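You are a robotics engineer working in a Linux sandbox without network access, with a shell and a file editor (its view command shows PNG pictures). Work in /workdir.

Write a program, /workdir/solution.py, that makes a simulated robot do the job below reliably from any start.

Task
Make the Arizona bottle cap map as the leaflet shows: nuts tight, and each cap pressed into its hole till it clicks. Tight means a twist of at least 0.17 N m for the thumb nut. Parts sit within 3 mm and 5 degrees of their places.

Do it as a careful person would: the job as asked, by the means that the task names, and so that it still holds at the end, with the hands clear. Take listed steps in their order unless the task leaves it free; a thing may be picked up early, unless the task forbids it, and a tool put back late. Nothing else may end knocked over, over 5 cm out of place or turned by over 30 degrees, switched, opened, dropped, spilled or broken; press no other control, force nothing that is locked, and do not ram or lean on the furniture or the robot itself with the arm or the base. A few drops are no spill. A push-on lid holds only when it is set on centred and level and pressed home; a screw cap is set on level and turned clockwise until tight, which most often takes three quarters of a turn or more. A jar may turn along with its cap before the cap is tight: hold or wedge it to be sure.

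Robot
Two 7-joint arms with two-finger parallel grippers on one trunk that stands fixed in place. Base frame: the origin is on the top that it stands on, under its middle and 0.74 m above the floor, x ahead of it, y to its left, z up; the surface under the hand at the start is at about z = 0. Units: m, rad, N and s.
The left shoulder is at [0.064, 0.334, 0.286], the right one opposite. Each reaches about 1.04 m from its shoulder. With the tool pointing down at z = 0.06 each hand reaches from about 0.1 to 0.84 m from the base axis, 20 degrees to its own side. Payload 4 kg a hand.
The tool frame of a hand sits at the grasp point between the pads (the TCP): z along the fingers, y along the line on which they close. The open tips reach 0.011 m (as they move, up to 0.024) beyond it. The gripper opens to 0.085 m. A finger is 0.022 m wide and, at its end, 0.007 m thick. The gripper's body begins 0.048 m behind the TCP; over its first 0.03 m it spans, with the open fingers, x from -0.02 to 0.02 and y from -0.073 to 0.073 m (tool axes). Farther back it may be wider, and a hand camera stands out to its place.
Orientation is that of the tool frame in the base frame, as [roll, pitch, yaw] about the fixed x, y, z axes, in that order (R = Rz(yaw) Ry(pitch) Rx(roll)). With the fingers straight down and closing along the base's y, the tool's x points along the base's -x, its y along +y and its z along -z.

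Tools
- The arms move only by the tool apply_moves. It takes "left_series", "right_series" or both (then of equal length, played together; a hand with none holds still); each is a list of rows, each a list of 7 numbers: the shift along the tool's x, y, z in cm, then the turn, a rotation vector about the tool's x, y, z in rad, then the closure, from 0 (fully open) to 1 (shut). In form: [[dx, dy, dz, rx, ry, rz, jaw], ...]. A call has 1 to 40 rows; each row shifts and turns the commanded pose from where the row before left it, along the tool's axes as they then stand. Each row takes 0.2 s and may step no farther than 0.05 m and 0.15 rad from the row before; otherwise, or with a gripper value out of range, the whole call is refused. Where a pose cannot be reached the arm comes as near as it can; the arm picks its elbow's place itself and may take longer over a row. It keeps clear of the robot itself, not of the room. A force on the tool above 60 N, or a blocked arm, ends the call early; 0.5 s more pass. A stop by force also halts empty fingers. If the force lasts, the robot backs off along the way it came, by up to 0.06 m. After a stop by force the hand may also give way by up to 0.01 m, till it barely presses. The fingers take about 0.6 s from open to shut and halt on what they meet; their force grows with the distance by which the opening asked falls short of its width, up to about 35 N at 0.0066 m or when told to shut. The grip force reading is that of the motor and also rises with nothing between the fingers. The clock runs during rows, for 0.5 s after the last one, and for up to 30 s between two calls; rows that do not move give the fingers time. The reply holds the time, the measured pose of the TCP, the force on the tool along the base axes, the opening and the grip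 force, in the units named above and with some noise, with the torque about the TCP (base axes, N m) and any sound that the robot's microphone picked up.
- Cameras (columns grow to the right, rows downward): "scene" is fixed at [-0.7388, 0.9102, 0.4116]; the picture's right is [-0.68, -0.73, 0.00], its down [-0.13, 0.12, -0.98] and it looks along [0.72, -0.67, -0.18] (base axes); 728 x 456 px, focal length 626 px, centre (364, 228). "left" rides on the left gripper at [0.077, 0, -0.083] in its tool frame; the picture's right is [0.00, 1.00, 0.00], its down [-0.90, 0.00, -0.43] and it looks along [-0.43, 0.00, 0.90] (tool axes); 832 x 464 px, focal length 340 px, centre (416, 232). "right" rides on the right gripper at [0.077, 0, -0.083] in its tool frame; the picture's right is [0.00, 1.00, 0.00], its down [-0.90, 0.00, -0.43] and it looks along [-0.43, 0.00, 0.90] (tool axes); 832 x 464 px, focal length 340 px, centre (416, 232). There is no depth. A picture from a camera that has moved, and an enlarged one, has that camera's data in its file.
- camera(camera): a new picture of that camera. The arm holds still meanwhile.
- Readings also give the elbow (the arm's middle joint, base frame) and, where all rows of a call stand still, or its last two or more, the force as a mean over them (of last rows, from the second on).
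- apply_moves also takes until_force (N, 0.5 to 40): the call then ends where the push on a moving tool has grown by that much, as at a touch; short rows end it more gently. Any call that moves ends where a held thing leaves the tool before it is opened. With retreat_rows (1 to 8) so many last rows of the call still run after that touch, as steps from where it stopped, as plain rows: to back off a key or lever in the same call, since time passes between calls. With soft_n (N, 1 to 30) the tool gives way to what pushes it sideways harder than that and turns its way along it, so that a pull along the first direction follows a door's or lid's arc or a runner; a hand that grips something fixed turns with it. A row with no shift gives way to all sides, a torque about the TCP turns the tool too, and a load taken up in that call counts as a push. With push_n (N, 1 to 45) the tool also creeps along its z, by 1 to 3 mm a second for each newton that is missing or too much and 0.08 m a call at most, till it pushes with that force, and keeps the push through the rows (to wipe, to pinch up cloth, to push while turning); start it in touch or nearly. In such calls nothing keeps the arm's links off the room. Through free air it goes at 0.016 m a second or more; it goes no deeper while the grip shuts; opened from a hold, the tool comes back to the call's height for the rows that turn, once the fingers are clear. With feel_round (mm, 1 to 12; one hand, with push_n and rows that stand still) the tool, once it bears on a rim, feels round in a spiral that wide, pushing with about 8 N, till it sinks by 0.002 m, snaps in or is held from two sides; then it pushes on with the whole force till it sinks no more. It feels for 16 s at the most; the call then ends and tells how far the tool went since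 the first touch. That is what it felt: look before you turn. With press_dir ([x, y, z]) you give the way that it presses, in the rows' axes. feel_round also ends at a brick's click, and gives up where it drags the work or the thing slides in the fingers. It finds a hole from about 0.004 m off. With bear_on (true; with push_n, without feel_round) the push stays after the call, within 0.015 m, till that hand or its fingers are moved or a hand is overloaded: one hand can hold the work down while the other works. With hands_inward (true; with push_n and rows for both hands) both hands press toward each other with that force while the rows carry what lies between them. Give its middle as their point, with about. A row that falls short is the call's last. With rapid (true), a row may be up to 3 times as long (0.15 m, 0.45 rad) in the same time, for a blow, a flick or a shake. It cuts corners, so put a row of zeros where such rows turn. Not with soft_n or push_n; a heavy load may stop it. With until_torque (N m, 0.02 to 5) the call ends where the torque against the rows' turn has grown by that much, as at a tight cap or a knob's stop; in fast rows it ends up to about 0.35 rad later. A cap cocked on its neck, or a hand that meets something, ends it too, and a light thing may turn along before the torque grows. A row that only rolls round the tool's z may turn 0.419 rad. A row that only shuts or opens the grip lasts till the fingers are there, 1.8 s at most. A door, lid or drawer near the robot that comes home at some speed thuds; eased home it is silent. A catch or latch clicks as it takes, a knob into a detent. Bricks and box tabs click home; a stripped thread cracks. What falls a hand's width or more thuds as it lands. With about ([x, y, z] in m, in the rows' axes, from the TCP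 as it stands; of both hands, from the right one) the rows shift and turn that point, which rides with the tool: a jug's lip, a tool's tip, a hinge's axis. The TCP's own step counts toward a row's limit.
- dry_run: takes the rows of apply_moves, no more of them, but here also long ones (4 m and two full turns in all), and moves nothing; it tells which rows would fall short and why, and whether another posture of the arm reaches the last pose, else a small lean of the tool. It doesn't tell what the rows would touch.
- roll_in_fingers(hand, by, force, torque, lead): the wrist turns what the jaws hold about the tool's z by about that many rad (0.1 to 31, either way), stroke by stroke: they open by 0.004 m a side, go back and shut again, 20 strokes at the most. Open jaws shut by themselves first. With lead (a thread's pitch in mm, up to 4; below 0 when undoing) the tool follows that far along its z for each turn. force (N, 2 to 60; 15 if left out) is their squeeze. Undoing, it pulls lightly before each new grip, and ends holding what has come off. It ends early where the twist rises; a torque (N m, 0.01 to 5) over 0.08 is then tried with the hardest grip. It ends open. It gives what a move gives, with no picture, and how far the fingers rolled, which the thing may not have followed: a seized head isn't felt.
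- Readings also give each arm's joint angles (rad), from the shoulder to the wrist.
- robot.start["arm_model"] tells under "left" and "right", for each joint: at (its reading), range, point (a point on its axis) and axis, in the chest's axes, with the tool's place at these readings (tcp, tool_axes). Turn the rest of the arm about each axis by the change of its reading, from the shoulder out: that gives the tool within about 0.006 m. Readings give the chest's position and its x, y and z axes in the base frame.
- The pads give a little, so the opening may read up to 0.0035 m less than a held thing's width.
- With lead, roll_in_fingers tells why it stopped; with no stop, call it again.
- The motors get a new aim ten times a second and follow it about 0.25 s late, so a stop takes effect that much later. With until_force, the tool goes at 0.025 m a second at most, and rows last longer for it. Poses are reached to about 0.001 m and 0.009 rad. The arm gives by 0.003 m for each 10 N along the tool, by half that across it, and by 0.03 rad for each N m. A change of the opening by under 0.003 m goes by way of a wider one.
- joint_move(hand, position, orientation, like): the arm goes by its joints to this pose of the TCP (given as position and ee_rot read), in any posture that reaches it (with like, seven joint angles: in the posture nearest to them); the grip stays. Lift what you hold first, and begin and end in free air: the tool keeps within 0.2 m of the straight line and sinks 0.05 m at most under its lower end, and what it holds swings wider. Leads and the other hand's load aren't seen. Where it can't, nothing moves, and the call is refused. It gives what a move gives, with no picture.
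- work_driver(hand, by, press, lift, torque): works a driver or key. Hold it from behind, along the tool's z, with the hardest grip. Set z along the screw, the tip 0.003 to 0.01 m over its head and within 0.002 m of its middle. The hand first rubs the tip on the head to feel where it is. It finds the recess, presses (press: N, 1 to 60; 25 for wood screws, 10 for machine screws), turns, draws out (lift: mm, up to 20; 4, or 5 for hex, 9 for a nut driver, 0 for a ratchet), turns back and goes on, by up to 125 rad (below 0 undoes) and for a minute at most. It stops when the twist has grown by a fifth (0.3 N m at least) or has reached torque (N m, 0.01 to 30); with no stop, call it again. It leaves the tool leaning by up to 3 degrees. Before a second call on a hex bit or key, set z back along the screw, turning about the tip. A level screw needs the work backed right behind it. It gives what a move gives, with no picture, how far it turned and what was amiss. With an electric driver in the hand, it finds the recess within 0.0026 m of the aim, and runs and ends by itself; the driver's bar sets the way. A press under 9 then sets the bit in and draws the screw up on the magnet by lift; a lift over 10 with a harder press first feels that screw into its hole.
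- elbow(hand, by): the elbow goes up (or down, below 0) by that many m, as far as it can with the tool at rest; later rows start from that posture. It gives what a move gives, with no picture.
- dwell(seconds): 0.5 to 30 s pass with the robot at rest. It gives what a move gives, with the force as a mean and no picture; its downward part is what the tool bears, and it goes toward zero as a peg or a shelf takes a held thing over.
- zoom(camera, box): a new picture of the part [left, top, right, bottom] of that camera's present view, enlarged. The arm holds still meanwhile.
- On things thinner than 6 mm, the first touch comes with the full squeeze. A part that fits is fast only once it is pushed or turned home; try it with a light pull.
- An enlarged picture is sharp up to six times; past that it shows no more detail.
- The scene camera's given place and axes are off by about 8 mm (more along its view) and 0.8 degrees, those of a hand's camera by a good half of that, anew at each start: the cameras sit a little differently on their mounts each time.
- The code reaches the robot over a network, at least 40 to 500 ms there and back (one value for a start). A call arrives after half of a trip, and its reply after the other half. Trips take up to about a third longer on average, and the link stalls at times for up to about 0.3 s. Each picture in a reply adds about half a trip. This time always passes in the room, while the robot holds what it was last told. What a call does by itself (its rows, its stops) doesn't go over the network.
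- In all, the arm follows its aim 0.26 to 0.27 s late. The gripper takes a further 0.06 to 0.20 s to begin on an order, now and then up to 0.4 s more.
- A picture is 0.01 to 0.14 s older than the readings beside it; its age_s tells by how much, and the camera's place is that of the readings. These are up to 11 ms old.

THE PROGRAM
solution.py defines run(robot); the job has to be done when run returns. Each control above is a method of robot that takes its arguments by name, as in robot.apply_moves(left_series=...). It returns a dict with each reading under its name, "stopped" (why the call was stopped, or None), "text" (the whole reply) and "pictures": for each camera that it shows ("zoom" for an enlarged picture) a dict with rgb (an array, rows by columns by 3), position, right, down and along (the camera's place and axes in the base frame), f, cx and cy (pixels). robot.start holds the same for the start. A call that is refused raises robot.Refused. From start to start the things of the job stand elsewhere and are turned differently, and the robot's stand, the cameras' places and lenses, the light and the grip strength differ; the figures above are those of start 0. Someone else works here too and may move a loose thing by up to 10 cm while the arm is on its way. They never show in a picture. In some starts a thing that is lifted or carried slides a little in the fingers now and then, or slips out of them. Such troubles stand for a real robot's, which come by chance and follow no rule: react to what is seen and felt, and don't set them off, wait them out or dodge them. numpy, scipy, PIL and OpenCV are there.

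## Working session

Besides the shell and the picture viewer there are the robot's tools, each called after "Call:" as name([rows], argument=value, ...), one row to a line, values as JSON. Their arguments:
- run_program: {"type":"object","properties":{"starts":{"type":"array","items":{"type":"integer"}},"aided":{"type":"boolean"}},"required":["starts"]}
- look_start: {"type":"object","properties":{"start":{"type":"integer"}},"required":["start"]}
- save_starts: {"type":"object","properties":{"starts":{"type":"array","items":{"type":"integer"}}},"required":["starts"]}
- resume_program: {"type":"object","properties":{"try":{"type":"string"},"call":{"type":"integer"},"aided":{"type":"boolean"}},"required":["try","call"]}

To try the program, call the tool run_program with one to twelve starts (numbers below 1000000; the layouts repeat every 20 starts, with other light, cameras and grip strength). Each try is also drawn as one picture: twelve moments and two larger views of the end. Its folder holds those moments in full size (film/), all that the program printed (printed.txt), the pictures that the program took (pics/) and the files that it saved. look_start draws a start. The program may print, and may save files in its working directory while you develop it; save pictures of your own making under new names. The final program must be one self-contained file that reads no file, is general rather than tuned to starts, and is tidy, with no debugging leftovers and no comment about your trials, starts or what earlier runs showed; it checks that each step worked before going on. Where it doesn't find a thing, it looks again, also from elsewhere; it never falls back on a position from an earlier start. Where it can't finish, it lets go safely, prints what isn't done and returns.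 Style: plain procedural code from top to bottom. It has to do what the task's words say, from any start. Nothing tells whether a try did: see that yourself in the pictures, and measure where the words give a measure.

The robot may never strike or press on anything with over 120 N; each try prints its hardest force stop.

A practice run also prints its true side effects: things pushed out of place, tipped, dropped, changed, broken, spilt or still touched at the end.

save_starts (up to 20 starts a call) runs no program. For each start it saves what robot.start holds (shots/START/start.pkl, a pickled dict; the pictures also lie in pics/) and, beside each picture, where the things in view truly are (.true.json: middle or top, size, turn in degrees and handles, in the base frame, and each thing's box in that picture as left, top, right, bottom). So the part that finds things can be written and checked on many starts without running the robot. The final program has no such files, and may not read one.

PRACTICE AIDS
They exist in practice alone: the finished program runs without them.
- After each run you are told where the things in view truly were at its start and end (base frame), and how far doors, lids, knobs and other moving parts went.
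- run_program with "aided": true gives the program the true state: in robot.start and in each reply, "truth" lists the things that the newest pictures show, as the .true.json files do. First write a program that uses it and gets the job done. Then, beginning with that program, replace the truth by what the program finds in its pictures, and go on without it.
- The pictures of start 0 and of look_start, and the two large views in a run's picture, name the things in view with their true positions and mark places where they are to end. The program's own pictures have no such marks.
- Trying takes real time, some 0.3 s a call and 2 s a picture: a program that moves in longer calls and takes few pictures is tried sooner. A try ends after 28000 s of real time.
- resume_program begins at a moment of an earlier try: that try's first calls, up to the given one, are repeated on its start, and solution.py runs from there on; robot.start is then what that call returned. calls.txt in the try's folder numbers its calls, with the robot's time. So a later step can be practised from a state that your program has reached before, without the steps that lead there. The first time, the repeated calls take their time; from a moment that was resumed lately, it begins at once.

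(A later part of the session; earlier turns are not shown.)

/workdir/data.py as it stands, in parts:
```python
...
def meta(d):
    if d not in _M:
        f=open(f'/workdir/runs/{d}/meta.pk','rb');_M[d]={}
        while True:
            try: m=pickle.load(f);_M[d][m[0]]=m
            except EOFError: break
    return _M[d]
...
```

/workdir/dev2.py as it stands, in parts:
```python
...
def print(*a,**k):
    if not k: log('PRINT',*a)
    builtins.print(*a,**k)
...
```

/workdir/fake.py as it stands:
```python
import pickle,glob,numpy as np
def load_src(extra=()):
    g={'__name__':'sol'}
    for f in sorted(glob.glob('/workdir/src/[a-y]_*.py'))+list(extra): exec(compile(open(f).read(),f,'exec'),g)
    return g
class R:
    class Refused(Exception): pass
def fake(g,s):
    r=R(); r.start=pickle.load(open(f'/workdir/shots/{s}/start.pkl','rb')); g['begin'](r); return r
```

```bash
cd /workdir && cat src/m_steps.py src/y_begin.py src/z_main.py dev2.py
```

```text
# ---------------------------------------------------------------- the steps of the leaflet

def mark_fitted(name, place):
    world["fitted"].append((name, place))
    world.update({"clicked": False, "lost at": []})
    set_map(world["map"])


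def find_stud(hand, place):
    """Shift the map by where a close picture shows one of its studs."""
    top = placed(world["map"], STUDS[place], STUD_TOP)
    centre, _, score = fit_outline([snap(hand, top - 0.005 * UP, 0.04)], lambda eye: bare_stud(eye, place), top, np.eye(3),
                                   np.array([0.003, 0.003, 1e-6, 1e-6, 1e-6, 1e-6]), (0.003, 0.0015, 0.0008, 0.0005))
    if score < 0.2:
        raise Trouble("a stud is not where it was")
    set_map(world["map"] + [*(centre - top)[:2], 0])


def follow_map(hand):
    """Correct the map's pose by the cutout's holes in the hand's picture."""
    pose, score = fit_board([snap(hand)], cutout_outline, world["map"], MAP_TOP)
    if score < 0.2:
        raise Trouble("the map is not where it was")
    set_map(pose)


def seen_on_seat(view, name, place):
    """The part as a close picture shows it upright at its seat, or None. A nut may be high on its stud, a cap beside its hole."""
    seat, kind = seat_of(name, place), kind_of(name)
    fits = [fit_part([view], kind, seat + height * UP, UP) for height in ((0, 0.0035, 0.007) if kind == "nut" else (0,))]
    if kind == "cap":
        fits.append(find_part(view, kind, seat + 0.002 * UP, DRAW_REACH))
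    part = max((fit for fit in fits if not is_empty_hole(view, fit)), key=lambda fit: fit["score"], default=None)
    reach = DRAW_REACH if kind == "cap" else 0.005
    if part and part["score"] > 0.3 and part["axis"][2] > 0.9 and np.linalg.norm((part["centre"] - seat)[:2]) < reach:
        return part
    return None


def fell_on_seat(name, place):
    """A part that has gone astray, where it lies at its very seat, or None."""
    return seen_on_seat(close_up(seat_of(name, place), 0.075), name, place) if name in missing() else None


def fit_spacer(name, place):
    if not fell_on_seat(name, place):
        hand = fetch(name, seat_of(name, place))
        go_above(plan_put(seat_of(name, place)))
        find_stud(hand, place)
        lower_on_stud(seat_of(name, place), 0.2, 0.003)
        let_go(hand, 0.028, 0.05)
        if not seen_on_seat(snap(hand, seat_of(name, place)), name, place):
            world["lost at"].append(seat_of(name, place))
            raise Trouble("the spacer is not on its stud")
    mark_fitted(name, place)


def plan_cutout():
    """A hand, and two holes for its fingers, that serve both where the cutout lies and on the map."""
    centre, turn = world["cutout"]
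    clear = max(STUD_TOP, world["blocks"]["cutout"][2] + 0.003)
    plans = []
    for first, second in [pair[::order] for pair in HOLE_PAIRS for order in (1, -1)]:
        line = HOLES[second] - HOLES[first]
        apart, tool = np.linalg.norm(line), tool_axes(np.arctan2(line[1], line[0]) + np.pi / 2)
        opening = apart - 0.0094
        tcp = np.append(HOLES[first] + line / 2, tip_reach(opening))
        at = centre + turn @ tcp
        at[2] = max(at[2], support(at) + tcp[2]) + 0.004 + 0.04 * np.hypot(*turn[2, :2])
        extra = 25 * np.linalg.norm(tcp[:2] - CUTOUT_BALANCE) + 0.3 * (apart < 0.05) + world["random"].uniform(0, 0.2)
        for hand in HANDS:
            take = cheapest(hand, at[None], (turn @ tool)[None], opening, opening)
            put = cheapest(hand, placed(world["map"], tcp[None, :2], clear + tcp[2]),
                           (about_z(world["map"][2]) @ tool)[None], apart, apart)
            plans.append(dict(take, cost=take["cost"] + put["cost"] + extra, grip=(tcp, tool), put=put))
    best = min(plans, key=lambda plan: plan["cost"])
    if np.isinf(best["cost"]):
        raise Trouble("no hand can carry the cutout to the plaque")
    return best


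def take_cutout(plan):
    """Put the fingers through two holes, pinch the wood between them and lift the cutout."""
    hand, opening = plan["hand"], plan["opening"]
    go_above(plan)
    centre, turn, score = fit_cutout(snap(hand), *world["cutout"], (0.004, 0.002, 0.001))
    if score < 0.3:
        raise Trouble("the cutout is not where it was")
    tcp, tool = centre + turn @ plan["grip"][0], turn @ plan["grip"][1]
    settle(hand, tcp - 0.007 * tool[:, 2], tool)
    slide(hand, tcp + 0.0062 * tool[:, 2], tool, step=0.001, until_force=3)
    if (pose_of(hand)[0] - tcp) @ tool[:, 2] < 0.004:
        raise Trouble("the fingers do not go into the cutout's holes")
    set_jaws(hand, opening - 0.004)
    slide(hand, tcp + 0.011 * tool[:, 2], tool, step=0.001, until_force=3)
    set_jaws(hand, 0.0)
    if abs(reading(hand, "gripper_width") - (opening - 0.0075)) > 0.005:
        let_go(hand, opening)
        raise Trouble("the fingers do not hold the cutout")
    hold(hand, "cutout", centre, turn, [(x, y, 0, 0.016) for x in np.linspace(-0.085, 0.085, 7) for y in np.linspace(-0.104, 0.104, 8)])
    slide(hand, np.array([*tcp[:2], max(centre[2] + 0.045, 0.095) + plan["grip"][0][2]]), about_z(flat_pose(centre, turn)[2]) @ plan["grip"][1], step=0.008)
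    del world["blocks"]["cutout"]


def lower_cutout(pose, top, height):
    """Lower the held cutout level to a pose, and tell how far above it stopped."""
    held = world["held"]
    hand = held["hand"]
    for look in (True, False):
        tool = about_z(pose[2]) @ held["turn"].T
        tcp = np.append(pose[:2], top) - tool @ held["centre"]
        settle(hand, tcp + height * UP, tool)
        if look:
            centre, turn, score = fit_cutout(in_tool_frame(snap(hand)), held["centre"], held["turn"], (0.004, 0.002, 0.001))
            held.update({"centre": centre, "turn": turn} if score > 0.3 else {})
    slide(hand, tcp - 0.004 * UP, tool, step=0.001, until_force=6)
    return pose_of(hand)[0][2] - tcp[2]


def fit_cutout_on_studs(name, place):
    locate_cutout()
    locate_map()
    plan = plan_cutout()
    hand = plan["hand"]
    try:
        take_cutout(plan)
        travel(hand, plan["put"]["above"])
        if lower_cutout(world["map"], MAP_TOP, 0.025) > 0.003:
            lift(hand, HOVER - 0.015)
            travel(hand, plan["above"])
            pose = world["blocks"]["rest"][0]
            lower_cutout(pose, CUTOUT_TOP_ON_REST, 0.025)
            let_go(hand, plan["opening"] - 0.001)
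            set_cutout(np.append(pose[:2], CUTOUT_TOP_ON_REST), about_z(pose[2]))
            raise Trouble("the cutout does not go onto the studs")
    finally:
        if world["lost at"] and "cutout" not in world["blocks"]:
            set_cutout(np.append(world["lost at"].pop()[:2], STUD_TOP), world["cutout"][1])
    let_go(hand, plan["opening"] - 0.001, 0.09)
    centre, turn, score = fit_cutout(snap(hand), np.append(world["map"][:2], MAP_TOP), about_z(world["map"][2]), (0.004, 0.002, 0.001))
    set_cutout(centre, turn)
    if score < 0.3 or abs(centre[2] - MAP_TOP) > 0.003 or turn[2, 2] < 0.999:
        raise Trouble("the cutout does not lie flat on the spacers")
    mark_fitted(name, place)


def roll(hand, angle, step, sink, **options):
    """Roll the tool clockwise about its z, sinking as it does."""
    count = int(abs(angle) / step) + 1
    return play(hand, [[0, 0, sink / count, 0, 0, angle / count]] * count, **options)


def twist(hand, opening, angle, step, torque):
    """One stroke on the nut between the fingers: grip, roll, let go and roll back. Tells whether it met that torque."""
    _, start = pose_of(hand)
    set_jaws(hand, opening)
    if reading(hand, "gripper_width") < NUT_WIDTH - 0.0018:
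        raise Trouble("the nut is not between the fingers")
    stopped = roll(hand, angle, step, angle * THREAD_PITCH / (2 * np.pi), until_torque=torque)["stopped"]
    set_jaws(hand, NUT_WIDTH + 0.009)
    tcp, tool = pose_of(hand)
    rolled = angle / 2 + wrap(Rotation.from_matrix(start.T @ tool).as_rotvec()[2] - angle / 2)
    roll(hand, -rolled, 0.41, tcp[2] - NUT_GRIP_HEIGHT)
    return "torque" in (stopped or "")


def screw_down(hand, stroke):
    """Run the nut down its stud with a moderate grip, then tighten it slowly with the hardest, to well past what is asked."""
    set_jaws(hand, 0.0)
    moderate = NUT_WIDTH - 0.0066 * min(1, RUNNING_SQUEEZE / max(reading(hand, "grasp_force"), 1))
    for count in range(int(75 / stroke)):
        seated = twist(hand, moderate, stroke, 0.3, 0.11) or count * stroke > 45
        if seated and twist(hand, 0.0, 0.8, 0.025, TIGHT):
            if not twist(hand, 0.0, 0.8, 0.025, TIGHT + 0.1):
                twist(hand, 0.0, 0.8, 0.025, TIGHT + 0.1)
            return
    raise Trouble("the nut does not get tight")


def touch(hand, point, force):
    """Press the shut finger tips down on a point, and tell the height at which they meet that force."""
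    tool, tcp = tool_axes(side_of(pose_of(hand)[1])), point + tip_reach(0) * UP
    set_jaws(hand, 0.0)
    settle(hand, tcp + 0.008 * UP, tool)
    slide(hand, tcp - (0.003 + 0.0004 * force) * UP, tool, step=0.001, until_force=force)
    return pose_of(hand)[0][2] - tip_reach(0)


def fit_nut(name, place):
    on_stud = fell_on_seat(name, place)
    plan = plan_above(name, seat_of(name, place), HANDS if on_stud else [fetch(name, seat_of(name, place))])
    hand, (above, stroke) = plan["hand"], plan_roll(plan)
    go_above(dict(plan, above=above))
    follow_map(hand)
    if on_stud:
        tcp, tool = np.append(seat_of(name, place)[:2], NUT_GRIP_HEIGHT), tool_axes(side_of(pose_of(hand)[1]))
        settle(hand, tcp + 0.025 * UP, tool)
        slide(hand, tcp, tool, step=0.003, until_force=4)
    else:
        find_stud(hand, place)
        lower_on_stud(seat_of(name, place), 0.1, 0.0078)
    world["held"] = None
    world["lost at"].append(seat_of(name, place))
    screw_down(hand, stroke)
    let_go(hand, 0.036, 0.05)
    follow_map(hand)
    top = seat_of(name, place) + SIZE[name][1] / 2 * UP
    if abs(touch(hand, top, 3) - top[2]) > 0.0015:
        raise Trouble("the nut is not screwed down")
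    lift(hand, 0.05)
    mark_fitted(name, place)


def draw_into_hole(hand, name, place):
    """See that a cap lies in its hole; one that lies beside it is drawn there under the finger tips."""
    seat = seat_of(name, place)
    for tries in range(5):
        cap = seen_on_seat(snap(hand, seat, 0.075), name, place)
        if not cap:
            break
        way = (seat - cap["centre"]) * [1, 1, 0]
        if np.linalg.norm(way) < 0.0022 + 0.0006 * tries:
            return
        touch(hand, cap["centre"] + SIZE["cap"][1] / 2 * UP, 2)
        slide(hand, pose_of(hand)[0] + way, step=0.0015, push_n=3)
        lift(hand, 0.04)
        set_jaws(hand, CAP_RELEASE)
    raise Trouble("the cap does not lie in its hole")


def press_home(hand, place):
    """Press a cap into its hole till it clicks."""
    top = seat_of("cap", place) + SIZE["cap"][1] / 2 * UP
    for force in (18, 30):
        height = touch(hand, top, force)
        if world["clicked"]:
            break
    lift(hand, 0.05)
    if not world["clicked"] and not top[2] - 0.0015 < height < top[2] - 0.0002:
        raise Trouble("the cap does not go home in its hole")


def fit_cap(name, place):
    hand = None
    if not fell_on_seat(name, place):
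        hand = fetch(name, seat_of(name, place))
        go_above(plan_put(seat_of(name, place)))
        follow_map(hand)
        lower_to_hole(seat_of(name, place))
        world["clicked"] = False
        let_go(hand, CAP_RELEASE, 0.035)
    world["lost at"].append(seat_of(name, place))
    if hand is None or abs(lean_of(pose_of(hand)[1])) > 0.1:
        plan = plan_above("cap", seat_of(name, place))
        hand = plan["hand"]
        go_above(plan)
        follow_map(hand)
    draw_into_hole(hand, name, place)
    press_home(hand, place)
    mark_fitted(name, place)


def begin(robot):
    """Start with cautious guesses for the room, until it has been seen."""
    world.clear()
    world.update({"robot": robot, "reply": robot.start, "asked opening": dict.fromkeys(HANDS, FULL_OPEN),
                  "mount": {hand: np.zeros(6) for hand in HANDS}, "blocks": {}, "posts": {"pegs": [], "map": []},
                  "loose": [], "held": None, "fitted": [], "lost at": [], "clicked": False, "random": np.random.default_rng(0),
                  "back wall": 0.635, "side wall": -0.47, "leaflet": (np.array([0.40, 0.05, 0.0]), 0.35)})
    world["bases"] = {hand: np.array(robot.start["arm_model"][hand]["point"][0][:2]) for hand in HANDS}


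def rise():
    """Draw both hands up and back, clear of the work."""
    for hand in HANDS:
        x, y, z = pose_of(hand)[0]
        slide(hand, np.array([min(x, 0.42), max(y, -0.38), max(z, 0.35)]))


# ---------------------------------------------------------------- the job

def back_off(seat):
    """After trouble: raise the hands from the work, and set down a part that is still held."""
    for hand in HANDS:
        if pose_of(hand)[0][2] < 0.1:
            if not world["held"] and not is_empty(hand):
                set_jaws(hand, min(reading(hand, "gripper_width") + 0.008, FULL_OPEN))
            lift(hand, 0.05)
    if world["held"] and world["held"]["name"] != "cutout":
        set_down(seat)


def attempt(label, step, *arguments, recover=None, tries=10):
    """Do a step; where it goes wrong, recover and try anew."""
    for count in range(tries):
        try:
            if count and recover:
                recover()
            return step(*arguments)
        except Missing:
            raise
        except Trouble as trouble:
            print(f"{label}: {trouble}")
    raise Trouble(f"{label} went wrong too often")


def assemble():
    """The leaflet's steps in their order. Within one, places near the tray come first, so that caps cross few open holes."""
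    steps = {"spacer": fit_spacer, "cutout": fit_cutout_on_studs, "nut": fit_nut}
    for group in (("spacer",), ("cutout",), ("nut",), ("white", "red", "yellow"), ("blue",)):
        for name, place in sorted((step for step in STEPS if step[0] in group), key=lambda step: seat_of(*step)[1]):
            attempt(f"{name} {place + 1}", steps.get(name, fit_cap), name, place,
                    recover=lambda: (back_off(seat_of(name, place)), locate_map()))


def withdraw():
    """Leave both hands empty and clear of the work."""
    back_off(np.array([0.33, 0.0, MAP_TOP]))
    for hand in HANDS:
        make_room(hand)


def run(robot):
    begin(robot)
    try:
        attempt("survey", survey, tries=3)
        assemble()
    except Trouble as trouble:
        print("Stopped:", trouble)
    try:
        attempt("withdrawing", withdraw, tries=3)
    except Trouble as trouble:
        print("Stopped:", trouble)
    left = [f"{name} {place + 1}" for name, place in STEPS if (name, place) not in world["fitted"]]
    print("Not done: " + ", ".join(left) if left else "The map is finished.")

# ======== dev logging (not part of the final program)
import pickle,builtins,functools,time,traceback,copy
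np.set_printoptions(precision=4,suppress=True,linewidth=200)
LOG=open('log.txt','w');DEV={'n':0,'depth':0,'meta':{}}
def log(*a): builtins.print('%4d %6.1f '%(DEV['n'],world['reply']['clock'])+'. '*DEV['depth']+' '.join(map(str,a)),file=LOG,flush=True)
def print(*a,**k):
    if not k: log('PRINT',*a)
    builtins.print(*a,**k)
def brief(x):
    if isinstance(x,dict):
        if 'rgb' in x: return 'V%d'%x['picture'].get('n',0)
        if 'above' in x: return 'plan(%s %.2f lean %.0f side %.0f tcp %s%s)'%(x['hand'],x['cost'],np.degrees(np.arcsin(x['tool'][2,0])),np.degrees(np.arctan2(x['tool'][1,0],x['tool'][0,0])),x['tcp'],' INDIRECT'*(not x.get('direct',True))+' SKIRT'*bool(x.get('skirt')))
        if 'kind' in x: return '%s(%s%s %.2f)'%(x.get('name',x['kind']),x['centre'],'' if x['axis'][2]>.9999 else x['axis'].round(2),x.get('score',0))
        if 'turn' in x: return 'held(%s %s ax %s)'%(x['name'],x['centre'],x['turn'][:,2].round(3))
        return '{}'
    if isinstance(x,np.ndarray): return str(x) if x.size<8 else ('z'+str(x[:,2].round(3)) if x.shape==(3,3) else 'A%d'%len(x))
    if isinstance(x,(list,tuple)): return '['+','.join(map(brief,x))+']' if len(x)<6 else 'L%d'%len(x)
    if isinstance(x,(float,np.floating)): return '%.4f'%x
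    return '' if callable(x) else str(x)
def traced(name,enter=False,after=None):
    f=globals()[name]
    def w(*a,**k):
        if enter: log('>',name,*map(brief,a))
        DEV['depth']+=enter
        try: r=f(*a,**k)
        finally: DEV['depth']-=enter
        if not enter or r is not None or after: log('<' if enter else '=',name,*([] if enter else map(brief,a)),'->',brief(r),after() if after else '')
        return r
    globals()[name]=w
for _n in 'survey calibrate inspect locate_map locate_cutout fit_spacer fit_cutout_on_studs fit_nut fit_cap set_down back_off screw_down take_cutout overview lower_on_stud lower_to_hole draw_into_hole'.split(): traced(_n,True)
traced('refit_held',False,lambda:brief(world['held']))
traced('fit_mount',False,lambda:world['mount'])
traced('find_room',False,lambda:(world['leaflet'],world['side wall'],world['back wall']))
traced('find_stud',False,lambda:world['map'])
traced('list_caps',False,lambda:Counter(p['name'] for p in world['loose']))
for _n in 'identify best_grip plan_set_down plan_roll plan_cutout pick poise lower_cutout touch seen_on_seat plan_put fit_board fit_cutout'.split(): traced(_n)
class Counting:
    def __init__(s,r): s.r=r; s.start=r.start; s.Refused=r.Refused
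    def __getattr__(s,name):
        def w(**k):
            if world.get('reply',{}).get('clock',0)>DEV.get('cap',1900): raise RuntimeError('dev time cap')
            DEV['n']+=1; r=getattr(s.r,name)(**k)
            for p in r.get('pictures',{}).values():
                p['n']=DEV['n']; h=k.get('camera')
                if h:
                    st={a:b for a,b in world.items() if a not in('robot','random','reply')}; st['reply']={a:b for a,b in world['reply'].items() if a not in('pictures','truth')}
                    META.write(pickle.dumps((DEV['n'],h,{a:b for a,b in p.items() if a!='rgb'},st,r.get('truth')))); META.flush()
            if name in('apply_moves','joint_move','roll_in_fingers'):
                h=k.get('hand') or('left' if 'left_series' in k else 'right'); rows=k.get(h+'_series',[0,0]); heard=[l for l in r['text'].split('\n') if 'heard' in l]
                CALLS.write('%d %.1f %s %s %d p %s F %s M %s w %.4f g %.1f j %s %s %s\n'%(DEV['n'],r['clock'],name[0],h[0],len(rows),r[h+'_position'],r[h+'_contact_force'],r[h+'_moment'],r[h+'_gripper_width'],r[h+'_grasp_force'],np.round(r[h+'_joint angles'],2).tolist(),r['stopped'] or '',heard or ''));CALLS.flush()
                if heard or (r['stopped'] and 'as much as was asked' not in r['stopped']) or 'until_torque' in k or (len(rows)==1 and r[h+'_grasp_force']>3 and r[h+'_gripper_width']>.005 and not np.any(rows[0][:6])):
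                    log('  !',h[0],'z',r[h+'_position'][2],'F',r[h+'_contact_force'],'Mz',r[h+'_moment'][2],'w',r[h+'_gripper_width'],'g',r[h+'_grasp_force'],(r['stopped'] or '')[:110],heard or '')
            return r
        return w
META=open('meta.pk','wb');CALLS=open('moves.txt','w');_run=run
def run(robot):
    t0=time.time()
    try: _run(Counting(robot))
    except Exception: log('CRASH',traceback.format_exc()); builtins.print(traceback.format_exc()[-600:])
    log('END real %.0f cpu %.0f'%(time.time()-t0,time.process_time()))
```

```bash
cd /workdir && cat lv.sh lv2.sh tr.py pv.py; for s in 4 6 7 9 10 11 13 14 15 16 18 19; do echo == $s; grep -E "PRINT|END|CRASH" runs/038_start$s/log.txt | cut -c1-170; done
```

```text
#!/bin/bash
# lv.sh dir from to : log lines by call number, without the roll strokes
awk -v a=${2:-0} -v b=${3:-99999} '$1>=a && $1<=b' /workdir/runs/$1/log.txt | grep -v '\. \.   ! .* g [0-9]\+\.[0-9]  $' | sed 's/  */ /g; s/\[ /[/g; s/ \]/]/g; s/ \. \./ ../; s/\b0\.\([0-9]\)/.\1/g' | cut -c1-${W:-190}
#!/bin/bash
# brief log: lv2.sh dir from to
./lv.sh $1 $2 $3 | grep -v "fit_board\|> inspect\|> locate_map\|> back_off\|> overview\|< overview\|< inspect\|identify.*-> None" | sed -E 's/^ ?([0-9]+) [0-9.]+ [. ]*/\1 /; s/identify (V[0-9]+) .* -> /id \1 /; s/best_grip [a-z]+ \[[^]]*\] [0-9.]+ -> /grip /; s/= pick .* -> /pick /; s/Mz [-.0-9]+ //; s/stopped.*left the tool.*/LEFT/; s/= //; s/tcp //' | cut -c1-${W:-130}
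import sys
from data import *
d=sys.argv[1];key=sys.argv[2];M=meta(d)
for n in map(int,sys.argv[3:]):
    n=min(M,key=lambda m:abs(m-n))
    print(n,[(t['name'][:6],t['centre'],'tilt',t.get('tilt')) for t in M[n][4] if key in t['name']])
import sys
from data import *
cols=int(sys.argv[1]);f=float(sys.argv[2]);ims=[]
for a in sys.argv[3:]:
    if 'start' in a: d=a;continue
    im=cv2.resize(pic(d,int(a)),None,fx=f,fy=f,interpolation=cv2.INTER_AREA); cv2.putText(im,d[4:].replace('start','s')+' '+a,(3,12),0,0.45,(0,255,0),1); ims.append(im)
save('a.png',grid(ims,cols))
== 4
 895 1542.3 PRINT The map is finished.
 895 1542.3 END real 2560 cpu 44
== 6
 409  743.9 PRINT nut 1: the nut slipped out of the right hand
1010 1589.9 PRINT The map is finished.
1010 1589.9 END real 2612 cpu 65
== 7
 124  233.9 PRINT spacer 2: the spacer does not go onto its stud
 247  405.7 PRINT spacer 1: a stud is not where it was
1127 1724.6 PRINT The map is finished.
1127 1724.6 END real 2815 cpu 66
== 9
 799 1336.7 PRINT The map is finished.
 799 1336.7 END real 2225 cpu 50
== 10
 864 1555.8 PRINT The map is finished.
 864 1555.8 END real 2590 cpu 50
== 11
 123  280.8 PRINT spacer 2: the spacer slipped out of the right hand
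 968 1770.4 PRINT The map is finished.
 968 1770.4 END real 2811 cpu 56
== 13
 173  322.9 PRINT cutout 1: the cutout slipped out of the left hand
 174  323.8 PRINT cutout 1: the left arm was stopped on its way: stopped (left hand): the held thing left the tool; the commanded pose is now the measured one
 848 1371.3 PRINT blue 10: the cap does not go home in its hole
 937 1488.9 PRINT The map is finished.
 937 1488.9 END real 2491 cpu 48
== 14
 514  948.2 PRINT red 5: the cap does not go home in its hole
 539  980.4 PRINT red 5: the cap does not go home in its hole
 560 1006.3 PRINT red 5: the cap does not go home in its hole
 576 1021.2 PRINT red 5: the cap does not lie in its hole
 593 1043.8 PRINT red 5: the cap does not go home in its hole
 617 1073.7 PRINT red 5: the cap does not go home in its hole
 637 1097.6 PRINT red 5: the cap does not go home in its hole
 658 1122.6 PRINT red 5: the cap does not go home in its hole
 684 1154.8 PRINT red 5: the cap does not go home in its hole
 846 1347.3 PRINT red 6: the cap does not lie in its hole
1059 1611.6 PRINT The map is finished.
1059 1611.6 END real 2698 cpu 55
== 15
 672 1123.6 PRINT yellow 1: the yellow slipped out of the right hand
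 973 1503.2 PRINT The map is finished.
 973 1503.2 END real 2542 cpu 46
== 16
   4    6.3 PRINT survey: the right arm was stopped on its way: stopped (right hand): the arm was blocked (upper arm on something outside); the commanded pose is now the 
   7    9.1 PRINT survey: the right arm was stopped on its way: stopped (right hand): the arm was blocked (upper arm on something outside); the commanded pose is now the 
  10   11.9 PRINT survey: the right arm was stopped on its way: stopped (right hand): the arm was blocked (upper arm on something outside); the commanded pose is now the 
  10   11.9 PRINT Stopped: survey went wrong too often
  13   17.1 PRINT withdrawing: the right arm was stopped on its way: stopped (right hand): the arm was blocked (upper arm on something outside); the commanded pose is now
  14   18.2 PRINT withdrawing: the right arm was stopped on its way: stopped (right hand): the arm was blocked (upper arm on something outside); the commanded pose is now
  15   19.3 PRINT withdrawing: the right arm was stopped on its way: stopped (right hand): the arm was blocked (upper arm on something outside); the commanded pose is now
  15   19.3 PRINT Stopped: withdrawing went wrong too often
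  15   19.3 PRINT Not done: spacer 1, spacer 2, spacer 3, cutout 1, nut 1, nut 2, nut 3, yellow 1, yellow 2, red 3, yellow 4, red 5, red 6, white 7, red 8, blue 9, blue 1
  15   19.3 END real 22 cpu 1
== 18
 588 1173.3 PRINT white 7: the cap does not lie in its hole
 636 1242.8 PRINT white 7: the cap does not lie in its hole
 691 1325.3 PRINT white 7: the cap does not go home in its hole
 746 1406.6 PRINT white 7: the cap does not go home in its hole
 805 1492.8 PRINT white 7: the cap does not go home in its hole
 855 1569.0 PRINT white 7: the cap does not go home in its hole
 896 1632.2 PRINT white 7: the cap does not go home in its hole
 948 1711.0 PRINT white 7: the cap does not go home in its hole
 999 1788.3 PRINT white 7: the cap does not go home in its hole
1048 1859.9 PRINT white 7: the cap does not go home in its hole
1048 1859.9 PRINT Stopped: white 7 went wrong too often
1049 1864.3 PRINT Not done: yellow 2, red 5, white 7, red 8, blue 9, blue 10, blue 11, blue 12, blue 13
1049 1864.3 END real 2766 cpu 52
== 19
 785 1434.4 PRINT red 3: the cap does not lie in its hole
 970 1703.9 PRINT The map is finished.
 970 1703.9 END real 2739 cpu 47
```

```bash
cd /workdir && cat data.py; ls runs/038_start18 | head -20; grep -c snap runs/038_start*/moves.txt
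```

```text
from fake import *
import json,cv2
np.set_printoptions(precision=4,suppress=True,linewidth=170)
def rdir(s): return f'/workdir/runs/{"010" if s<10 else "011"}_start{s}'
def views(g,s,d=None,pat='sv*.pkl'):
    return [g['as_view'](**pickle.load(open(f,'rb'))) for f in sorted(glob.glob((d or rdir(s))+'/'+pat))]
def truth(s):
    seen={}
    for f in glob.glob(f'/workdir/shots/{s}/pics/*.true.json'):
        for t in json.load(open(f))['things']: seen[(t['name'],tuple(t['centre']))]=t
    T=list(seen.values())
    extra={0:[(0.052,-0.069,0.006),(0.065,-0.139,0.006)],16:[(0.215,-0.274,0.006)]}.get(s,[])
    return T+[dict(name='spacer',centre=list(c),yaw=0,tilt=0) for c in extra]
def save(name,im): cv2.imwrite('/workdir/v/'+name,np.clip(im,0,255).astype(np.uint8)[...,::-1] if im.ndim==3 else np.clip(im,0,255).astype(np.uint8))
def grid(ims,cols):
    H=max(i.shape[0] for i in ims);W=max(i.shape[1] for i in ims)
    ims=[np.pad(i if i.ndim==3 else np.dstack([i]*3),((0,H-i.shape[0]+2),(0,W-i.shape[1]+2),(0,0))) for i in ims]
    while len(ims)%cols: ims.append(np.zeros_like(ims[0]))
    return np.vstack([np.hstack(ims[i:i+cols]) for i in range(0,len(ims),cols)])
def ortho(g,v,x0,x1,y0,y1,res,z):
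    X,Y=np.meshgrid(np.arange(x1,x0,-res),np.arange(y1,y0,-res),indexing='ij')
    uv=(g['project'](v,np.stack([X,Y,np.full_like(X,z)],-1))-0.5).astype(np.float32)
    return cv2.remap(v['rgb'],uv[...,0],uv[...,1],cv2.INTER_LINEAR)
def ready(g,s):
    fake(g,s); g['world']['mount'].update(pickle.load(open('/workdir/mounts.pkl','rb'))[s]); return views(g,s)
def scene(g,s):
    fake(g,s); g['world'].update(pickle.load(open('/workdir/scenes.pkl','rb'))[s]); return views(g,s)
def run_world(g,d):
    s=int(d.split('start')[-1]); fake(g,s); g['world'].update(pickle.load(open(d+'/W.pk','rb'))); return s
def V1(g,d,n): return g['as_view'](**pickle.load(open(f'{d}/{n}.pkl','rb')))
def draw(g,v,outline,c,R,im=None,col=(0,255,0)):
    im=np.ascontiguousarray(v['rgb'].clip(0,255).astype(np.uint8)) if im is None else im
    P,_=outline((v['at']-c)@R)
    for u in g['project'](v,c+P@R.T)-0.5: cv2.circle(im,tuple(int(x) for x in np.round(np.clip(u,-9999,9999)*16)),16,col,-1,cv2.LINE_AA,4)
    return im
_M={}
def meta(d):
    if d not in _M:
        f=open(f'/workdir/runs/{d}/meta.pk','rb');_M[d]={}
        while True:
            try: m=pickle.load(f);_M[d][m[0]]=m
            except EOFError: break
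    return _M[d]
def pic(d,n):
    fs=sorted((f for f in glob.glob(f'/workdir/runs/{d}/pics/*.png') if '/000_' not in f),key=lambda f:int(f.split('/')[-1].split('_')[0]))
    assert len(fs)==len(meta(d)),(len(fs),len(meta(d)))
    return cv2.imread(fs[sorted(meta(d)).index(n)])[...,::-1].copy()
def at(g,d,n):
    """restore the world as it was at picture n; returns the view"""
    _,h,p,st,tr=meta(d)[n];fake(g,int(d.split('start')[-1])%20);import copy;g['world'].update(copy.deepcopy(st));g['TRUTH']=tr
    return g['as_view'](h,dict(p,rgb=pic(d,n)),st['reply'][h+'_gripper_width'])
calls.txt
film
film.png
log.txt
meta.pk
moves.txt
pics
printed.txt
solution.py
runs/038_start10/moves.txt:13
runs/038_start11/moves.txt:13
runs/038_start13/moves.txt:13
runs/038_start14/moves.txt:12
runs/038_start15/moves.txt:13
runs/038_start16/moves.txt:0
runs/038_start18/moves.txt:4
runs/038_start19/moves.txt:13
runs/038_start4/moves.txt:13
runs/038_start6/moves.txt:13
runs/038_start7/moves.txt:13
runs/038_start9/moves.txt:13
```

```bash
cd /workdir && ./lv2.sh 038_start14 470 720 | cut -c1-150
```

```text
470 pick True 
470 plan_put [.3773 -.0047 .039] -> plan(left .05 lean 0 side -105 [.3774 -.0042 .0636]) 
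472 > lower_to_hole [.377 -.0053 .039]
475 refit_held -> None held(red [.0001 .0005 .0176] ax [-.007 -.009 -1.])
475 poise [.377 -.0053 .039] .0180 .3000 -> [[.3775 -.0053 .0566],z[-0. -0. -1.]] 
482 > draw_into_hole left red 7
483 seen_on_seat V483 red 7 -> cap([.3773 -.0049 .039] .62) 
486 ! l z .0654 F [-.6, .5, .6] w .0 g 28.5 stopped in row 19 (left hand): the force on the tool changed by as much as was asked; 
486 touch left [.377 -.0053 .0421] 18 -> .0413 
487 > fit_cap red 4
487 grip plan(left .04 lean 0 side -135 [.4785 -.131 .0384]) 
490 id V490 red([.4783 -.1311 .0212] .49) 
493 ! l z .0384 F [-.2, .8, 2.2] w .031 g 15.0 
495 pick True 
495 plan_put [.4235 -.0005 .039] -> plan(left .03 lean 0 side -150 [.4238 -.0004 .0636]) 
497 > lower_to_hole [.4234 -.0004 .039]
500 refit_held -> None held(red [-.0001 .0002 .0175] ax [-.002 -.038 -.999])
500 poise [.4234 -.0004 .039] .0180 .3000 -> [[.4234 -.0006 .0565],z[-0. -0. -1.]] 
505 > draw_into_hole left red 4
506 seen_on_seat V506 red 4 -> cap([.4213 -.001 .0468][-.04 -.28 .96] .39) 
509 touch left [.4234 -.0004 .0421] 18 -> .0433 
513 touch left [.4234 -.0004 .0421] 30 -> .0432 
514 PRINT red 5: the cap does not go home in its hole
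516 > fit_cap red 4
518 seen_on_seat V518 red 4 -> cap([.4241 .0008 .0411] .36) 
521 > draw_into_hole left red 4
522 seen_on_seat V522 red 4 -> cap([.4212 -.0011 .0468][-.05 -.35 .94] .37) 
525 touch left [.4212 -.0011 .05] 2 -> .0450 
529 seen_on_seat V529 red 4 -> cap([.4214 -0. .0469][-.07 -.27 .96] .42) 
533 touch left [.4237 -.0007 .0421] 18 -> .0432 
538 touch left [.4237 -.0007 .0421] 30 -> .0430 
539 PRINT red 5: the cap does not go home in its hole
541 > fit_cap red 4
543 seen_on_seat V543 red 4 -> cap([.4252 .001 .0411] .38) 
546 > draw_into_hole left red 4
547 seen_on_seat V547 red 4 -> cap([.4235 -.0023 .0468][-.27 .04 .96] .37) 
552 touch left [.4237 -.0007 .0421] 18 -> .0434 
559 touch left [.4237 -.0007 .0421] 30 -> .0427 
560 PRINT red 5: the cap does not go home in its hole
562 > fit_cap red 4
563 seen_on_seat V563 red 4 -> cap([.4199 .0003 .0469][-.19 .01 .98] .42) 
566 > draw_into_hole left red 4
567 seen_on_seat V567 red 4 -> cap([.4224 -.0026 .0468][-.38 .04 .92] .35) 
572 touch left [.4224 -.0026 .05] 2 -> .0465 
576 seen_on_seat V576 red 4 -> None 
576 PRINT red 5: the cap does not lie in its hole
578 > fit_cap red 4
579 seen_on_seat V579 red 4 -> cap([.4203 .0006 .0469][-.21 .03 .98] .39) 
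582 > draw_into_hole left red 4
583 seen_on_seat V583 red 4 -> cap([.4222 -.0008 .0468][-.04 -.27 .96] .39) 
588 touch left [.4238 -.0006 .0421] 18 -> .0428 
592 touch left [.4238 -.0006 .0421] 30 -> .0429 
593 PRINT red 5: the cap does not go home in its hole
595 > fit_cap red 4
596 seen_on_seat V596 red 4 -> cap([.4196 .0002 .0469][-.17 -.29 .94] .40) 
599 > draw_into_hole left red 4
600 seen_on_seat V600 red 4 -> cap([.4253 .0013 .039] .32) 
603 touch left [.4253 .0013 .0422] 2 -> .0443 
607 seen_on_seat V607 red 4 -> cap([.4224 -.0024 .0468][-.38 .05 .93] .37) 
612 touch left [.4236 -.0005 .0421] 18 -> .0430 
616 touch left [.4236 -.0005 .0421] 30 -> .0426 
617 PRINT red 5: the cap does not go home in its hole
619 > fit_cap red 4
620 seen_on_seat V620 red 4 -> cap([.4202 .0003 .0469][-.19 .01 .98] .39) 
623 > draw_into_hole left red 4
624 seen_on_seat V624 red 4 -> cap([.422 -.0009 .0468][-.04 -.27 .96] .37) 
632 touch left [.4236 -.0006 .0421] 18 -> .0426 
636 touch left [.4236 -.0006 .0421] 30 -> .0420 
637 PRINT red 5: the cap does not go home in its hole
639 > fit_cap red 4
640 seen_on_seat V640 red 4 -> cap([.4205 .0004 .0469][-.2 .02 .98] .40) 
643 > draw_into_hole left red 4
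644 seen_on_seat V644 red 4 -> cap([.4227 -.0025 .0468][-.36 .04 .93] .37) 
649 touch left [.4237 -.0006 .0421] 18 -> .0432 
657 touch left [.4237 -.0006 .0421] 30 -> .0430 
658 PRINT red 5: the cap does not go home in its hole
660 > fit_cap red 4
661 seen_on_seat V661 red 4 -> cap([.4206 .0004 .0469][-.2 .01 .98] .40) 
664 > draw_into_hole left red 4
665 seen_on_seat V665 red 4 -> cap([.4226 -.0028 .0468][-.36 .05 .93] .34) 
670 touch left [.4226 -.0028 .05] 2 -> .0462 
674 seen_on_seat V674 red 4 -> cap([.4232 -.0017 .0468][-.28 .07 .96] .39) 
680 touch left [.4239 -.0009 .0421] 18 -> .0434 
683 touch left [.4239 -.0009 .0421] 30 -> .0433 
684 PRINT red 5: the cap does not go home in its hole
686 > fit_cap red 4
687 seen_on_seat V687 red 4 -> cap([.4204 .0006 .0469][-.21 .02 .98] .39) 
690 > draw_into_hole left red 4
691 seen_on_seat V691 red 4 -> cap([.4235 -.0023 .0469][-.25 .04 .97] .37) 
695 touch left [.4236 -.0005 .0421] 18 -> .0433 
701 touch left [.4236 -.0005 .0421] 30 -> .0417 
702 > fit_cap yellow 1
702 grip plan(left .06 lean 0 side 180 [.4784 -.1931 .0384]) 
705 id V705 yellow([.4786 -.1931 .0212] .47) 
```

```bash
cd /workdir && python3 pv.py 2 0.9 038_start14 483 506 518 522 547 576 && python3 - <<'E'
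from data import *
M=meta('038_start14')
for n in sorted(M):
    if n>=500 and n<=720 or n>1030:
        L=[(t['name'][:9],t['centre'],t.get('tilt')) for t in (M[n][4] or []) if 'cap' in t['name'] and np.hypot(t['centre'][0]-.4236,t['centre'][1]+.0005)<.02]
        if L: print(n,L)
E
sed -n '/^50[0-9] /p;/^51[0-4] /p' runs/038_start14/moves.txt | cut -c1-150
```

```text
500 [('red bottl', [0.424, 0.0, 0.057], 4)]
506 [('red bottl', [0.427, 0.002, 0.039], 17)]
516 [('red bottl', [0.427, 0.002, 0.039], 15)]
518 [('red bottl', [0.427, 0.002, 0.039], 15)]
521 [('red bottl', [0.427, 0.002, 0.039], 15)]
522 [('red bottl', [0.427, 0.002, 0.039], 15)]
529 [('red bottl', [0.426, 0.001, 0.039], 22)]
541 [('red bottl', [0.426, 0.002, 0.039], 16)]
543 [('red bottl', [0.426, 0.002, 0.039], 16)]
546 [('red bottl', [0.426, 0.002, 0.039], 16)]
547 [('red bottl', [0.426, 0.002, 0.039], 16)]
562 [('red bottl', [0.426, 0.001, 0.039], 17)]
563 [('red bottl', [0.426, 0.001, 0.039], 17)]
566 [('red bottl', [0.426, 0.001, 0.039], 17)]
567 [('red bottl', [0.426, 0.001, 0.039], 17)]
576 [('red bottl', [0.426, 0.002, 0.039], 17)]
578 [('red bottl', [0.426, 0.002, 0.039], 17)]
579 [('red bottl', [0.426, 0.002, 0.039], 17)]
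582 [('red bottl', [0.426, 0.002, 0.039], 17)]
583 [('red bottl', [0.426, 0.002, 0.039], 17)]
595 [('red bottl', [0.426, 0.001, 0.039], 17)]
596 [('red bottl', [0.426, 0.001, 0.039], 17)]
599 [('red bottl', [0.426, 0.001, 0.039], 17)]
600 [('red bottl', [0.426, 0.001, 0.039], 17)]
607 [('red bottl', [0.426, 0.002, 0.039], 17)]
619 [('red bottl', [0.426, 0.002, 0.039], 17)]
620 [('red bottl', [0.426, 0.002, 0.039], 17)]
623 [('red bottl', [0.426, 0.002, 0.039], 17)]
624 [('red bottl', [0.426, 0.002, 0.039], 17)]
639 [('red bottl', [0.427, 0.002, 0.039], 17)]
640 [('red bottl', [0.427, 0.002, 0.039], 17)]
643 [('red bottl', [0.427, 0.002, 0.039], 17)]
644 [('red bottl', [0.427, 0.002, 0.039], 17)]
660 [('red bottl', [0.427, 0.002, 0.039], 16)]
661 [('red bottl', [0.427, 0.002, 0.039], 16)]
664 [('red bottl', [0.427, 0.002, 0.039], 16)]
665 [('red bottl', [0.427, 0.002, 0.039], 16)]
674 [('red bottl', [0.427, 0.002, 0.04], 12)]
686 [('red bottl', [0.427, 0.002, 0.039], 17)]
687 [('red bottl', [0.427, 0.002, 0.039], 17)]
690 [('red bottl', [0.427, 0.002, 0.039], 17)]
691 [('red bottl', [0.427, 0.002, 0.039], 17)]
705 [('red bottl', [0.427, 0.002, 0.039], 16)]
1034 [('red bottl', [0.427, 0.002, 0.039], 17)]
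1043 [('red bottl', [0.427, 0.002, 0.039], 17)]
1045 [('red bottl', [0.427, 0.002, 0.039], 17)]
1051 [('red bottl', [0.427, 0.002, 0.039], 17)]
501 929.3 a l 6 p [0.4233, -0.0015, 0.0622] F [-0.3, -0.2, 0.2] M [0.02, 0.0, 0.02] w 0.0310 g 15.5 j [0.7, 0.72, -0.05, 1.67, 0.06, 0.75, 1.83]  
502 930.1 a l 1 p [0.4237, -0.0001, 0.0622] F [0.6, 0.0, 0.6] M [-0.03, 0.02, -0.03] w 0.0310 g 15.1 j [0.7, 0.72, -0.06, 1.68, 0.06, 0.74, 1.84]  
503 930.9 a l 1 p [0.4229, -0.0008, 0.0625] F [0.2, -0.2, 0.3] M [0.01, -0.02, 0.02] w 0.0310 g 15.1 j [0.7, 0.72, -0.05, 1.67, 0.06, 0.75, 1.83]  
504 931.9 a l 1 p [0.4234, -0.0006, 0.0623] F [-0.7, -0.5, 0.0] M [-0.02, 0.03, 0.01] w 0.0379 g 0.1 j [0.7, 0.72, -0.06, 1.67, 0.06, 0.75, 1.84]  
505 932.9 a l 2 p [0.4228, -0.0006, 0.0971] F [0.5, 0.2, 0.2] M [0.03, -0.02, -0.02] w 0.0379 g 0.0 j [0.7, 0.66, -0.05, 1.64, 0.04, 0.84, 1.85]  
507 934.2 a l 1 p [0.4227, -0.0007, 0.0969] F [-0.4, 0.8, -0.6] M [-0.02, -0.01, -0.02] w 0.0000 g 31.4 j [0.7, 0.66, -0.05, 1.64, 0.04, 0.84, 1.85]  
508 935.0 a l 1 p [0.4233, -0.0004, 0.0748] F [-0.5, 0.1, -0.3] M [0.02, -0.01, -0.02] w 0.0000 g 31.5 j [0.7, 0.7, -0.05, 1.66, 0.04, 0.78, 1.85]  
509 939.3 a l 19 p [0.4241, -0.0002, 0.0674] F [-0.9, 0.6, 3.2] M [0.03, 0.02, -0.01] w 0.0000 g 29.4 j [0.71, 0.71, -0.05, 1.67, 0.05, 0.76, 1.83] st
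510 940.1 a l 1 p [0.4242, -0.0001, 0.0674] F [-0.5, 0.3, 4.1] M [0.04, -0.02, 0.0] w 0.0000 g 29.2 j [0.71, 0.71, -0.05, 1.67, 0.05, 0.76, 1.83]  
511 940.8 a l 1 p [0.4228, -0.0004, 0.0733] F [-0.4, 0.5, 0.3] M [0.0, -0.01, 0.02] w 0.0000 g 31.3 j [0.7, 0.7, -0.06, 1.67, 0.05, 0.77, 1.84]  
512 941.6 a l 1 p [0.4237, -0.0005, 0.0738] F [0.7, -0.3, -0.4] M [-0.01, 0.03, -0.02] w 0.0000 g 30.8 j [0.7, 0.7, -0.05, 1.66, 0.05, 0.78, 1.84]  
513 947.1 a l 23 p [0.4235, -0.0008, 0.0673] F [-1.1, 0.9, 3.6] M [0.06, 0.04, 0.02] w 0.0000 g 29.4 j [0.7, 0.72, -0.06, 1.66, 0.06, 0.77, 1.83] stop
514 948.2 a l 3 p [0.4234, 0.0002, 0.1153] F [0.2, -0.6, -0.8] M [-0.05, -0.02, -0.03] w 0.0000 g 31.6 j [0.69, 0.64, -0.08, 1.62, 0.06, 0.88, 1.83]  
```

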